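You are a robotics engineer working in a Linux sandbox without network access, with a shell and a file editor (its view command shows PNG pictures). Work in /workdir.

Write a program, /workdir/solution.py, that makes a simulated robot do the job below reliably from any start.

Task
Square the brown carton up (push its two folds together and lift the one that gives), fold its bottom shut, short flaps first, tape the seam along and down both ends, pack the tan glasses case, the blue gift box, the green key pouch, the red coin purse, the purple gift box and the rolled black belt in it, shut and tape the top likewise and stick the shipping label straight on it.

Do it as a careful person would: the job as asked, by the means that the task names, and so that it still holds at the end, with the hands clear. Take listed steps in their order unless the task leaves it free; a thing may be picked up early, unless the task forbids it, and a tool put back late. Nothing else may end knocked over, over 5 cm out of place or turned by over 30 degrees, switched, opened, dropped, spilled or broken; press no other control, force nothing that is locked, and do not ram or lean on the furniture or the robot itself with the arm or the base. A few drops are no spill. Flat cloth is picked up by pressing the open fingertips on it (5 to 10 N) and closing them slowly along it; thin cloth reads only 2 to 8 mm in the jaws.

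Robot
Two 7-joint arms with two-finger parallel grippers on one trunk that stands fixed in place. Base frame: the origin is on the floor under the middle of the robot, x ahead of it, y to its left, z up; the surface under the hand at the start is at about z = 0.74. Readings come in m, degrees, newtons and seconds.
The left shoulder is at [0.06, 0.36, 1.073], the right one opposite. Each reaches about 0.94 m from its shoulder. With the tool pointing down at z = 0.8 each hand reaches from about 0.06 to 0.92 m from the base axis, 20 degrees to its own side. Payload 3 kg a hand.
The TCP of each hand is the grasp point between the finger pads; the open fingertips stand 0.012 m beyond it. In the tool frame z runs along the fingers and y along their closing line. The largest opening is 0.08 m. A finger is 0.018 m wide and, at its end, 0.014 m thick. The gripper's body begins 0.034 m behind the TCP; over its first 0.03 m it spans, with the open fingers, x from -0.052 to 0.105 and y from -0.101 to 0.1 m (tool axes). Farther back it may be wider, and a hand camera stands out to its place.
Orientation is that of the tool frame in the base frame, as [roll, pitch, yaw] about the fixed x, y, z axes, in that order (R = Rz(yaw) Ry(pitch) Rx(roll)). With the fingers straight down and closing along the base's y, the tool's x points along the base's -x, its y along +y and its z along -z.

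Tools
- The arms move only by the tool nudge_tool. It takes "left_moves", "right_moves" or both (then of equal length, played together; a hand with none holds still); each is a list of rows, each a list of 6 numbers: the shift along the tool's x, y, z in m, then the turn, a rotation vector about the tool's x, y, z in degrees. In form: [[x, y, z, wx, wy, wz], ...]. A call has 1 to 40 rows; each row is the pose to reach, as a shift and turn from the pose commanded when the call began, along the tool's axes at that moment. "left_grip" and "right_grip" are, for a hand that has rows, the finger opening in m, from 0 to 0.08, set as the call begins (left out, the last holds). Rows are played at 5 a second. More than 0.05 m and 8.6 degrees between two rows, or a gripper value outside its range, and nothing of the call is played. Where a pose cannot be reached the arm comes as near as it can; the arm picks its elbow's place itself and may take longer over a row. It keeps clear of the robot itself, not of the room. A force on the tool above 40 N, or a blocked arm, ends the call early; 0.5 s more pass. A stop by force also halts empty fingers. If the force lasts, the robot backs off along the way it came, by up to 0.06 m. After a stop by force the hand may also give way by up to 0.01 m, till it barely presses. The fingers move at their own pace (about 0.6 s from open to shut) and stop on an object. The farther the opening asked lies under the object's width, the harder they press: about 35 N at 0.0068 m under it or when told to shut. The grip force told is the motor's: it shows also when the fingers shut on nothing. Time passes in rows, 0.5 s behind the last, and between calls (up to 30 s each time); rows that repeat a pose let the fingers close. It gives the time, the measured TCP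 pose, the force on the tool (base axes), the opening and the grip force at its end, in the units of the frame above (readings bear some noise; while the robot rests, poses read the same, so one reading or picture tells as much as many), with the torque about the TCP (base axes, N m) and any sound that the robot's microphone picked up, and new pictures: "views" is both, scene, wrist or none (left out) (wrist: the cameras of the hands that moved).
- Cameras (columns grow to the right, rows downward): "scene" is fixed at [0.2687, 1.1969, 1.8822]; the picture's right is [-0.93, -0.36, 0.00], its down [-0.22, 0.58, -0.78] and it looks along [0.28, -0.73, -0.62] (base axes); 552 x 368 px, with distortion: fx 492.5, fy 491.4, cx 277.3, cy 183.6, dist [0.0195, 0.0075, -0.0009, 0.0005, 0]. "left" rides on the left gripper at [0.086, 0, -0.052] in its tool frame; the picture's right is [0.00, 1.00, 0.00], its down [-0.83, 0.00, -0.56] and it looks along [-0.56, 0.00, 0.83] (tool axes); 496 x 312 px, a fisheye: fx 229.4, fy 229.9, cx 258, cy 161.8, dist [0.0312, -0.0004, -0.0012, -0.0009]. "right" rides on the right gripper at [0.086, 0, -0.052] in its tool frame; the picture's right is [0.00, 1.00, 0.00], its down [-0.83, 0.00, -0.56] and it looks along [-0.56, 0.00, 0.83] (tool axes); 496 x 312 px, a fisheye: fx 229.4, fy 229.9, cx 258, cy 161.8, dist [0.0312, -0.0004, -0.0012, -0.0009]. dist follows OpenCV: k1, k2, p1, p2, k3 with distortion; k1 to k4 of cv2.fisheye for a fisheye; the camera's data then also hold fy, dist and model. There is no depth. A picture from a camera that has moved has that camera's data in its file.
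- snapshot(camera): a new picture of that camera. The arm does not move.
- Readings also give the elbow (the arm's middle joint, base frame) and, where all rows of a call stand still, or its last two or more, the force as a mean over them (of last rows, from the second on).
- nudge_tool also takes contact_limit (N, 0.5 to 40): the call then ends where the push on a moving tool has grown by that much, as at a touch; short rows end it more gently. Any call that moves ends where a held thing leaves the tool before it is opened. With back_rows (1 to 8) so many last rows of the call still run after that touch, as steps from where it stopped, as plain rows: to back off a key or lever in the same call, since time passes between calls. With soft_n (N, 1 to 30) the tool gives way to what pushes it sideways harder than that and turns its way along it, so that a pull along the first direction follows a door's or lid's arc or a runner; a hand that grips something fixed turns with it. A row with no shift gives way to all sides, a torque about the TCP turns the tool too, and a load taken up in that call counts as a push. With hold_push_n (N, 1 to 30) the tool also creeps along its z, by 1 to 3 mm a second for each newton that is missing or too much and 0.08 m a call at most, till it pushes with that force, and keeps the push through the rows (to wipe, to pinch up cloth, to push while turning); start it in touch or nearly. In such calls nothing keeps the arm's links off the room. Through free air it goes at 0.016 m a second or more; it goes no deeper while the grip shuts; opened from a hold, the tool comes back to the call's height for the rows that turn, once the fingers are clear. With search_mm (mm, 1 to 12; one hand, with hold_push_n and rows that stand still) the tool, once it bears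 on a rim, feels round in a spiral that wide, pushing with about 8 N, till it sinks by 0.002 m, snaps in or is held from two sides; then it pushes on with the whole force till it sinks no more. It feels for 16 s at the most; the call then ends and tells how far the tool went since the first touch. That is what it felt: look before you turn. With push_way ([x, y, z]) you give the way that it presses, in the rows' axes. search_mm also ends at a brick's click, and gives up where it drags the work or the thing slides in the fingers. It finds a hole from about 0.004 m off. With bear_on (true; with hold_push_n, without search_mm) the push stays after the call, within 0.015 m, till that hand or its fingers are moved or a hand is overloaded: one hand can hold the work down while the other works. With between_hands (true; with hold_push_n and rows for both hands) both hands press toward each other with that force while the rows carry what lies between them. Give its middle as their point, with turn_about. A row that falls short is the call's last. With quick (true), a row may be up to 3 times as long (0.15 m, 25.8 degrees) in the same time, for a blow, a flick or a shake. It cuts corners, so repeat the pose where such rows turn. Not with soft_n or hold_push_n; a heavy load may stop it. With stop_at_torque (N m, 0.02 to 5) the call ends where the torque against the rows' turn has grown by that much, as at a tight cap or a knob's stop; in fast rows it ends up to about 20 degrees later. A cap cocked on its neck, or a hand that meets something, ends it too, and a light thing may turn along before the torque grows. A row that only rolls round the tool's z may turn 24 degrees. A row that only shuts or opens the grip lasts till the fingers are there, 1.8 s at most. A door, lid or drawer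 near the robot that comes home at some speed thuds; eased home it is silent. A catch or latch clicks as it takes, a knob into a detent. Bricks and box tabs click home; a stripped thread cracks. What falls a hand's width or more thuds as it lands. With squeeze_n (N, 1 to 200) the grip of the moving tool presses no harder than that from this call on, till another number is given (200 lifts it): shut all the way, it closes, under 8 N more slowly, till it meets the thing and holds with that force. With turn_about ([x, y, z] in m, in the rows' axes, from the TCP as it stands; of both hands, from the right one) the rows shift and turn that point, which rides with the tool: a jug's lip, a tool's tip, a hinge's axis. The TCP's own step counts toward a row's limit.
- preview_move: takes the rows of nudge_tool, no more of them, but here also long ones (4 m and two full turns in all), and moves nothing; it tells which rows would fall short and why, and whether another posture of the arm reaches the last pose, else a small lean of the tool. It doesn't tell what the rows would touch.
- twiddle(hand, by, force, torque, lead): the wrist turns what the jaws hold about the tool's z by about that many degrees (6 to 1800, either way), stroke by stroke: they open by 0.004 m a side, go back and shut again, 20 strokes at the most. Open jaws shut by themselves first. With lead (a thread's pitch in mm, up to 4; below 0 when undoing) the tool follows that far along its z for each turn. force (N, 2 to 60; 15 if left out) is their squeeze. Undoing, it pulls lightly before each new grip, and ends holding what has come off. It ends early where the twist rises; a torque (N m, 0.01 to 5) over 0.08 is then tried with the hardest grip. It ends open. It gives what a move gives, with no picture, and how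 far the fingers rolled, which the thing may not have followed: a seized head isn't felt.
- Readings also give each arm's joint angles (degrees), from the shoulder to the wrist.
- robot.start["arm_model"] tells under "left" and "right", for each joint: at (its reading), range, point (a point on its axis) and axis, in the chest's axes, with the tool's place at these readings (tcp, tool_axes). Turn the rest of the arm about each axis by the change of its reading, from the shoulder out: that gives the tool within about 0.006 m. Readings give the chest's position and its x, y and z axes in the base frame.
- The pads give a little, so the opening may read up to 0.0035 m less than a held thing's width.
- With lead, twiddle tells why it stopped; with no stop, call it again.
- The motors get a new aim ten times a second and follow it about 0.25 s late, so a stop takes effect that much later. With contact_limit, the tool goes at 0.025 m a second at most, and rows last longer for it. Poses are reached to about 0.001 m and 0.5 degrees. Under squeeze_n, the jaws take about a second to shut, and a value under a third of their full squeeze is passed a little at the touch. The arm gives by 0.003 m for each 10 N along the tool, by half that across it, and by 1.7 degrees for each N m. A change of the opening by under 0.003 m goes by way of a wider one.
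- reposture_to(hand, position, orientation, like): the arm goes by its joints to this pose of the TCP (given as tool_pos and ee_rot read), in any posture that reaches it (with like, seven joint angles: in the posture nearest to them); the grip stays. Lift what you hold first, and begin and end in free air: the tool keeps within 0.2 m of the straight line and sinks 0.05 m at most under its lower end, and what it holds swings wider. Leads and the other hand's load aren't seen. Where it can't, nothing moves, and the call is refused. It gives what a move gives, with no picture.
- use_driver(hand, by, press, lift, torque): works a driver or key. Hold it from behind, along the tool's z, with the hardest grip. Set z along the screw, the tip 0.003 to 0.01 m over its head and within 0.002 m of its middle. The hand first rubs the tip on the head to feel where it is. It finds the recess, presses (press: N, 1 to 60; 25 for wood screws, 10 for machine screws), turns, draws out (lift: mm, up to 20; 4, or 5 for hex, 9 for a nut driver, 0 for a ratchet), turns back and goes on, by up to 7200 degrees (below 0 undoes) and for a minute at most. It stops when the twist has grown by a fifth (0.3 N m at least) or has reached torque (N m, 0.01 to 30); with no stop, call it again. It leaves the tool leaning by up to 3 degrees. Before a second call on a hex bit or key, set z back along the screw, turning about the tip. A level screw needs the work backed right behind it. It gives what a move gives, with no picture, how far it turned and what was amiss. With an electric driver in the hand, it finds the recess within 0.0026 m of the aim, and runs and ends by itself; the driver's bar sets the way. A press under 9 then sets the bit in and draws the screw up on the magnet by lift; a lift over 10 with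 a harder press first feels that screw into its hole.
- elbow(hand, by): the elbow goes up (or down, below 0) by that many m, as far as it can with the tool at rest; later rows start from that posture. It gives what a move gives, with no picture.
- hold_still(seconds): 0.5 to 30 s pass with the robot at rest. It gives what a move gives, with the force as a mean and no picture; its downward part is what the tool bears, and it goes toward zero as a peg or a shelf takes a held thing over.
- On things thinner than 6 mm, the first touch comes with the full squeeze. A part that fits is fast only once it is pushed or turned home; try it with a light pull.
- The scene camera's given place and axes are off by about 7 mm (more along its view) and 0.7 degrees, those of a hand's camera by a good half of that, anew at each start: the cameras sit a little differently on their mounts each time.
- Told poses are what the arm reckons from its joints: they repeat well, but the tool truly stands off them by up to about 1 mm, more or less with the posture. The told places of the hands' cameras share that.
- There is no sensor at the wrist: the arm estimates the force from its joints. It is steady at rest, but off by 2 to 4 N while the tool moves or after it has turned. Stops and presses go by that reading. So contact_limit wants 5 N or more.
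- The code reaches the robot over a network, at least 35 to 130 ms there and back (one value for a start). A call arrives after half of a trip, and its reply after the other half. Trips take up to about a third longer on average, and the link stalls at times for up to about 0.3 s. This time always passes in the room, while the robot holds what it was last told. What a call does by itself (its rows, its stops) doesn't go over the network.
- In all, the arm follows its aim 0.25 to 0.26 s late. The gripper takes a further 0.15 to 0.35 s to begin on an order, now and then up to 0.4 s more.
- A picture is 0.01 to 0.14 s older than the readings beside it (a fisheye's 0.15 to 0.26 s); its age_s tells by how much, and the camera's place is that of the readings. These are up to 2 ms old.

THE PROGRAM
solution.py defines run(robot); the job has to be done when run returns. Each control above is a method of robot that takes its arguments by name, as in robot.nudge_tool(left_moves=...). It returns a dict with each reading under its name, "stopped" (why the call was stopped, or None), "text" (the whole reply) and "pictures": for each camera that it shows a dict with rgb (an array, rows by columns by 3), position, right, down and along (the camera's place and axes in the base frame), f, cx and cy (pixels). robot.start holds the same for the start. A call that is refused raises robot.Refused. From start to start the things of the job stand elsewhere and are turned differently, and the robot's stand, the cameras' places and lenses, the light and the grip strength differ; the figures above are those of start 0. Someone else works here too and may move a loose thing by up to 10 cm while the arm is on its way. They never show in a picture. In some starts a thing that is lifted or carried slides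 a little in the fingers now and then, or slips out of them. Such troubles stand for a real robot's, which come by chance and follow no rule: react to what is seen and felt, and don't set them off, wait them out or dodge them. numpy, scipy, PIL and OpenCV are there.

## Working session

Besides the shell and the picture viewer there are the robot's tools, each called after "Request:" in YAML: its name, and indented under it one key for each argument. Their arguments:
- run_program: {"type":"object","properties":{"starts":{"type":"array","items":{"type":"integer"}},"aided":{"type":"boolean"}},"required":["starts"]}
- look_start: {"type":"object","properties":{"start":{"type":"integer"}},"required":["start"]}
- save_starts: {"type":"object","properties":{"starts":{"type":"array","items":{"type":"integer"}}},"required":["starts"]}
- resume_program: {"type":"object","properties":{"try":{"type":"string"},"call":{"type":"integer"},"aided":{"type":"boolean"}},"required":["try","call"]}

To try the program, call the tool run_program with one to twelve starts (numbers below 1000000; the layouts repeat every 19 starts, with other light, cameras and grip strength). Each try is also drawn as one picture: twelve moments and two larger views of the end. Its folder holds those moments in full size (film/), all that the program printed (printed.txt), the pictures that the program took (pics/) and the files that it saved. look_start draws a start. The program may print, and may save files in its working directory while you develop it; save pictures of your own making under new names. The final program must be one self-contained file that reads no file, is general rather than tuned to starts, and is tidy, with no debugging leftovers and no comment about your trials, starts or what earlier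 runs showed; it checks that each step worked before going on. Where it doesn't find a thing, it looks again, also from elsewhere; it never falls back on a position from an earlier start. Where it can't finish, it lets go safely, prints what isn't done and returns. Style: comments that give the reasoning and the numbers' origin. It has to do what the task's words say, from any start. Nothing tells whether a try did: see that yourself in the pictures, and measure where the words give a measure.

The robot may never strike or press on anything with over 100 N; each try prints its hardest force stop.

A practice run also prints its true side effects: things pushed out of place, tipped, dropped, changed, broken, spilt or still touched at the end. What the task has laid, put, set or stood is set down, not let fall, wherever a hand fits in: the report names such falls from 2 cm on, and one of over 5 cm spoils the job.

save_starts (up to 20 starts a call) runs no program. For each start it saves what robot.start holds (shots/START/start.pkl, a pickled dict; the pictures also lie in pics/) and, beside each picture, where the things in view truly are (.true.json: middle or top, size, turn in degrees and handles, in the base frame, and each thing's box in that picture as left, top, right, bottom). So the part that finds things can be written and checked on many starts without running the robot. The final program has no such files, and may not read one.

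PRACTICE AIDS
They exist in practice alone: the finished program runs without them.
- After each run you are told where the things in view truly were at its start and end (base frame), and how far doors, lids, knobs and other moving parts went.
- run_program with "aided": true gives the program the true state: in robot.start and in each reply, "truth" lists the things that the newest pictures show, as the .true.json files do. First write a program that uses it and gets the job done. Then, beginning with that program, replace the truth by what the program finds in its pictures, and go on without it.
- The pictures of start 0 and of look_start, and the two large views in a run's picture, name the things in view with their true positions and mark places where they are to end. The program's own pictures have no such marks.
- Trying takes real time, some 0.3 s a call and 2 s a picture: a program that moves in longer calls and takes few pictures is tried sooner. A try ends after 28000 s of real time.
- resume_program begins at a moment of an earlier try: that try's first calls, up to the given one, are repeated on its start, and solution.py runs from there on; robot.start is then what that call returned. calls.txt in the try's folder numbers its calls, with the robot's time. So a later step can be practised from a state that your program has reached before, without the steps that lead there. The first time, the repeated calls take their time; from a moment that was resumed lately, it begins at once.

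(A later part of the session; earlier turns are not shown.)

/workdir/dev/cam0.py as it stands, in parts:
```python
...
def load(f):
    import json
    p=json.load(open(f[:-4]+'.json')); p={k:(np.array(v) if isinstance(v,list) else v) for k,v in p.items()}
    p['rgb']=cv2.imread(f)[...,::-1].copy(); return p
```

View /tmp/r1.png

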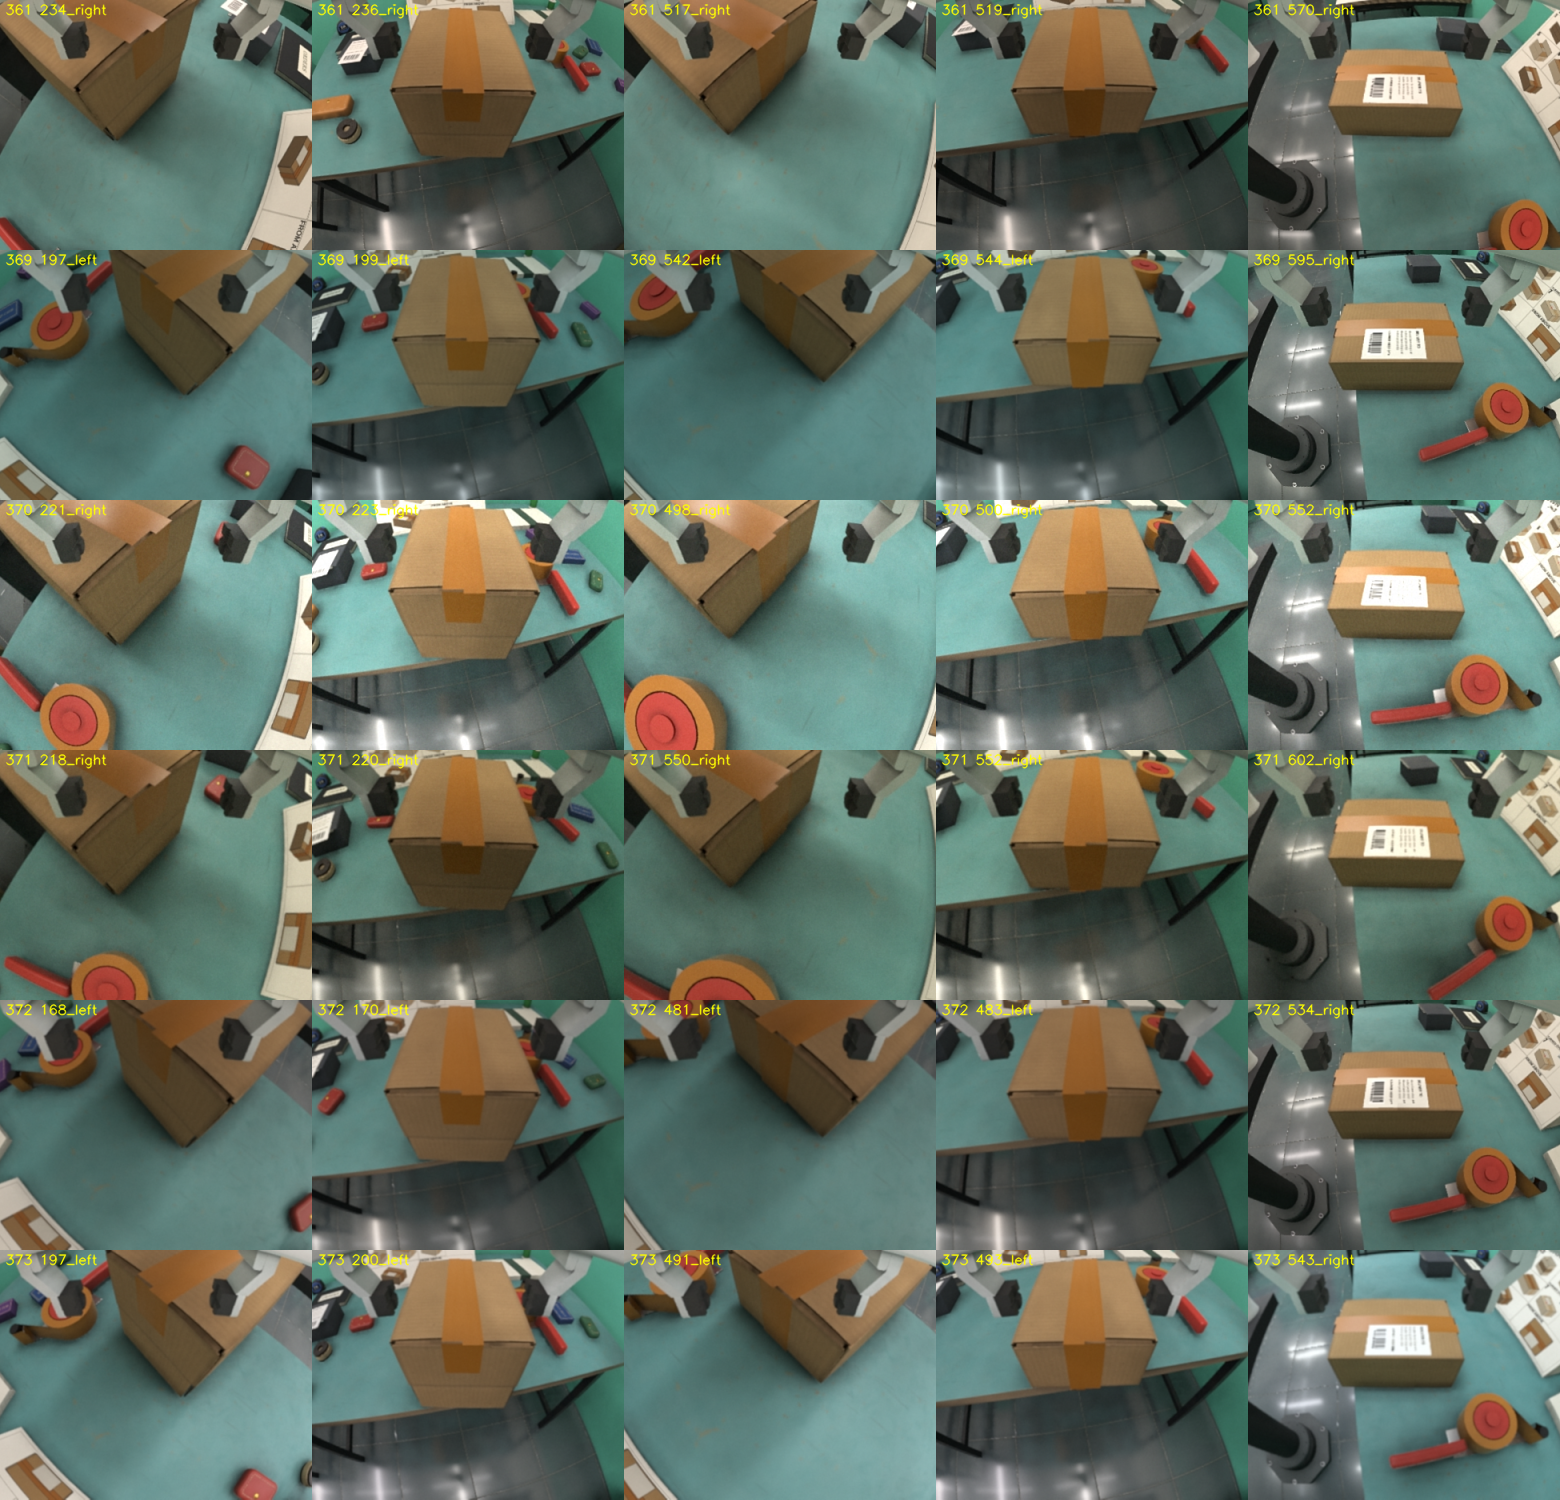

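View /tmp/r2.png

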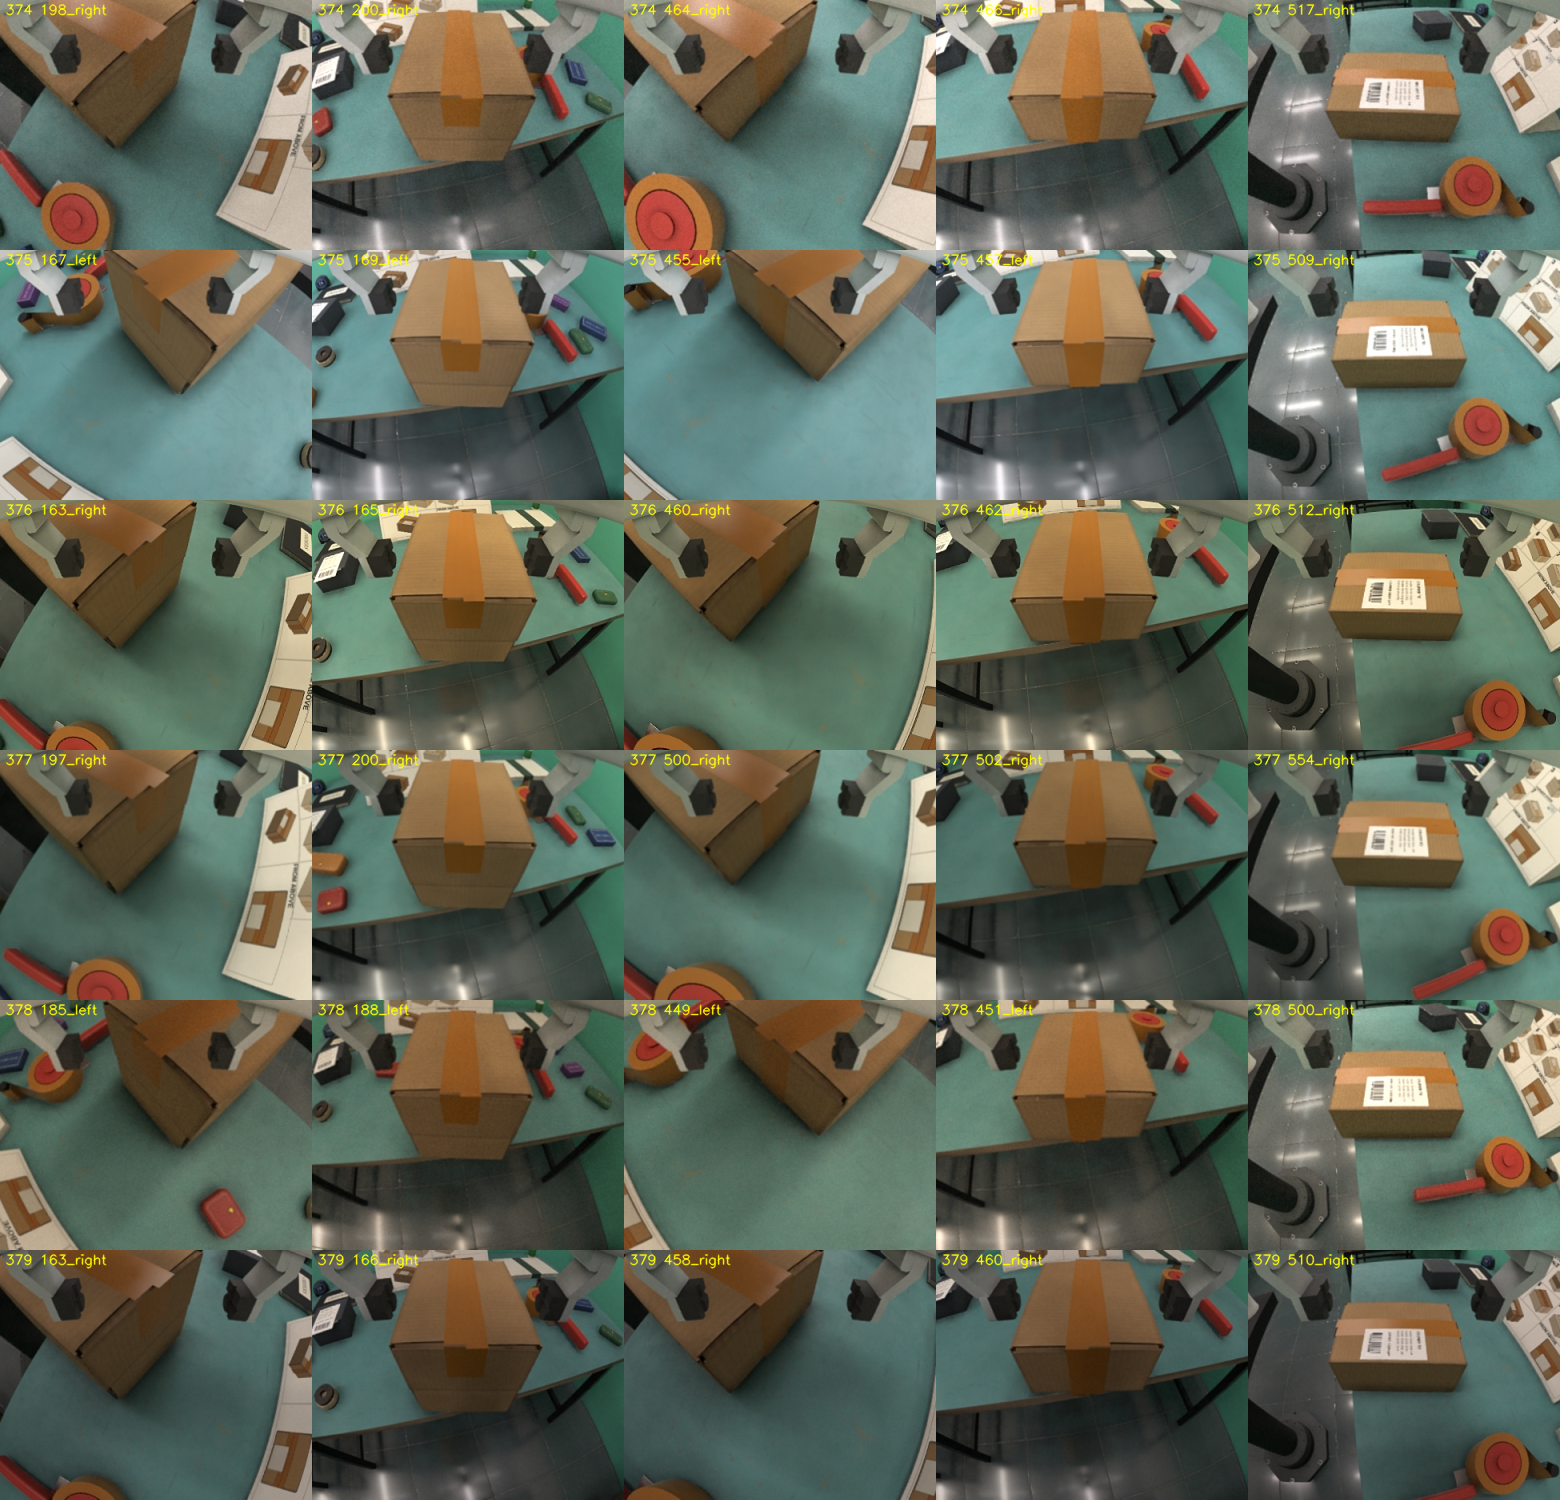

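View /tmp/r3.png

```text
The path /tmp/r3.png does not exist. Please provide a valid path.
```

```bash
cd /workdir && python3 - <<'EOF'
import glob,json,cv2,numpy as np
ims=[]
for R in sorted(glob.glob('/workdir/runs/088_*')):
    fs=sorted(glob.glob(R+'/pics/*.png'),key=lambda f:int(f.split('/')[-1].split('_')[0]))
    J=[json.load(open(f[:-4]+'.json')) for f in fs]
    idx=[i for i in range(len(fs)-1) if 'scene' not in fs[i] and J[i]['along'][0]<-0.1 and J[i]['position'][0]>0.72 and J[i+1]['position'][0]<0.42]
    c=[i for i in range(idx[0],idx[-1]) if 1.03<J[i]['position'][2]<1.11 and J[i]['along'][0]>0.3 and abs(J[i]['position'][1])<0.15 and J[i]['position'][0]>0.45]
    f=fs[c[-1]]; im=np.ascontiguousarray(cv2.imread(f)[::-1,::-1][20:300,60:420])
    cv2.putText(im,R[-3:]+' '+f.split('/')[-1],(5,14),0,0.45,(0,255,255),1,cv2.LINE_AA); ims.append(im)
cv2.imwrite('/tmp/r3.png',np.vstack([np.hstack(ims[i:i+4]) for i in (0,4,8)]))
EOF
cmp solution.py keep/final_088.py && echo same; grep -nEi 'open\(|pickle|truth|debug|trial|earlier run|start [0-9]' solution.py; sed -n 1,30p solution.py
```

```text
same
"""Erect a flat carton, tape its bottom, pack six things, tape its top and label it.

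Lengths are in m, angles in degrees, forces in N; a pose is a 4 x 4 matrix in the base frame.
Every place comes from the hand cameras: models of known size are fitted to the outlines in
the pictures, and each thing is looked at again just before it is touched.
"""
from contextlib import suppress
from functools import partial
from itertools import chain, islice, product
from typing import NamedTuple

import cv2
import numpy as np
from scipy.ndimage import binary_fill_holes
from scipy.optimize import least_squares
from scipy.spatial import ConvexHull
from scipy.spatial.transform import Rotation

# ---------------------------------------------------------------------------- geometry

X, Y, Z = np.eye(3)
DOWN = np.diag([-1.0, 1.0, -1.0])       # fingers down, closing along y, camera toward the robot
HANDS = ("left", "right")
SIDE = {"left": 1, "right": -1}
OTHER = {"left": "right", "right": "left"}
TABLE = 0.74
TIP = 0.012                             # the fingertips stand this far beyond the TCP
FINGER_HALF_WIDTH = 0.009
FINGER_THICKNESS = 0.014
```

View /tmp/r3.png

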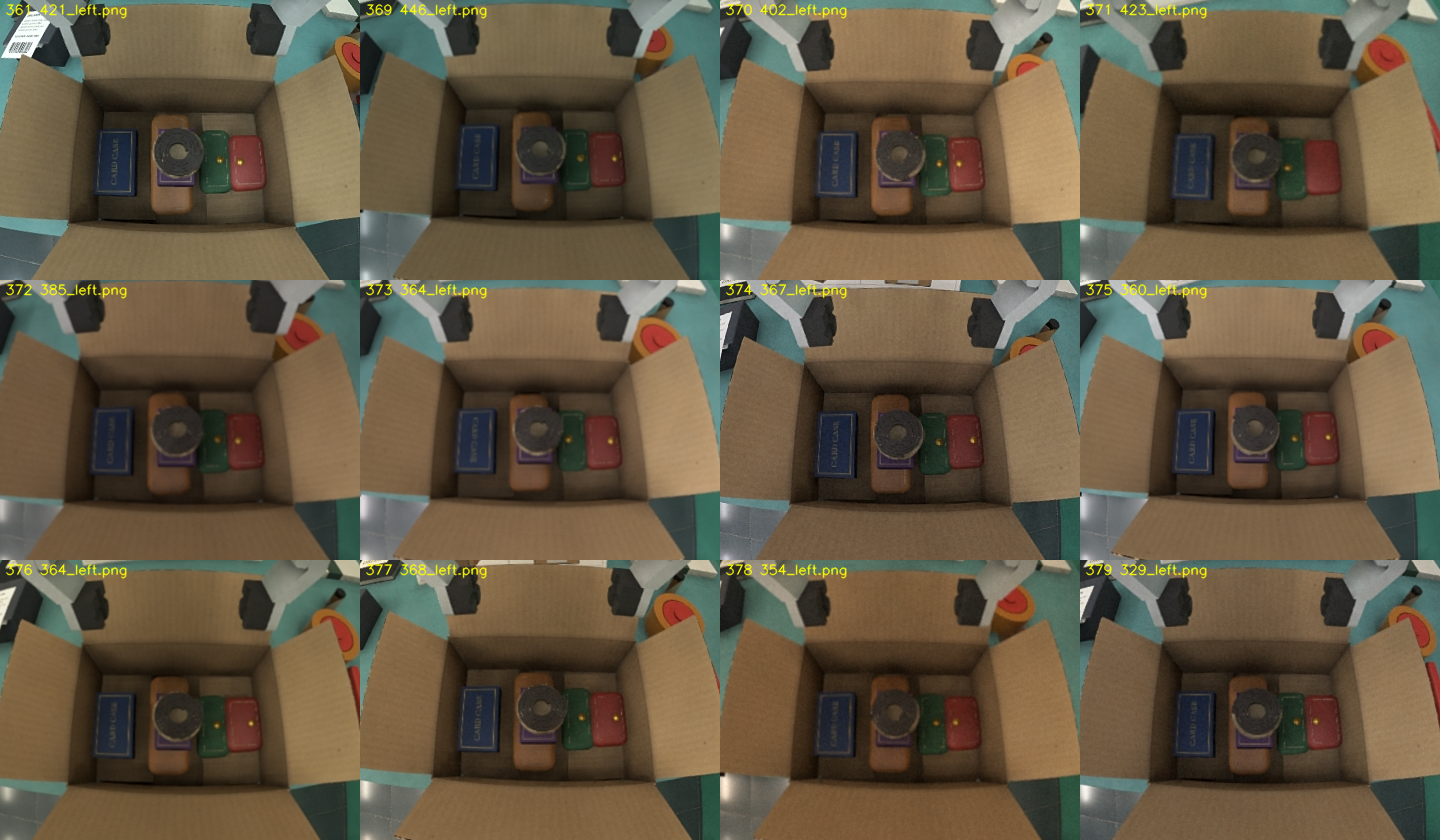

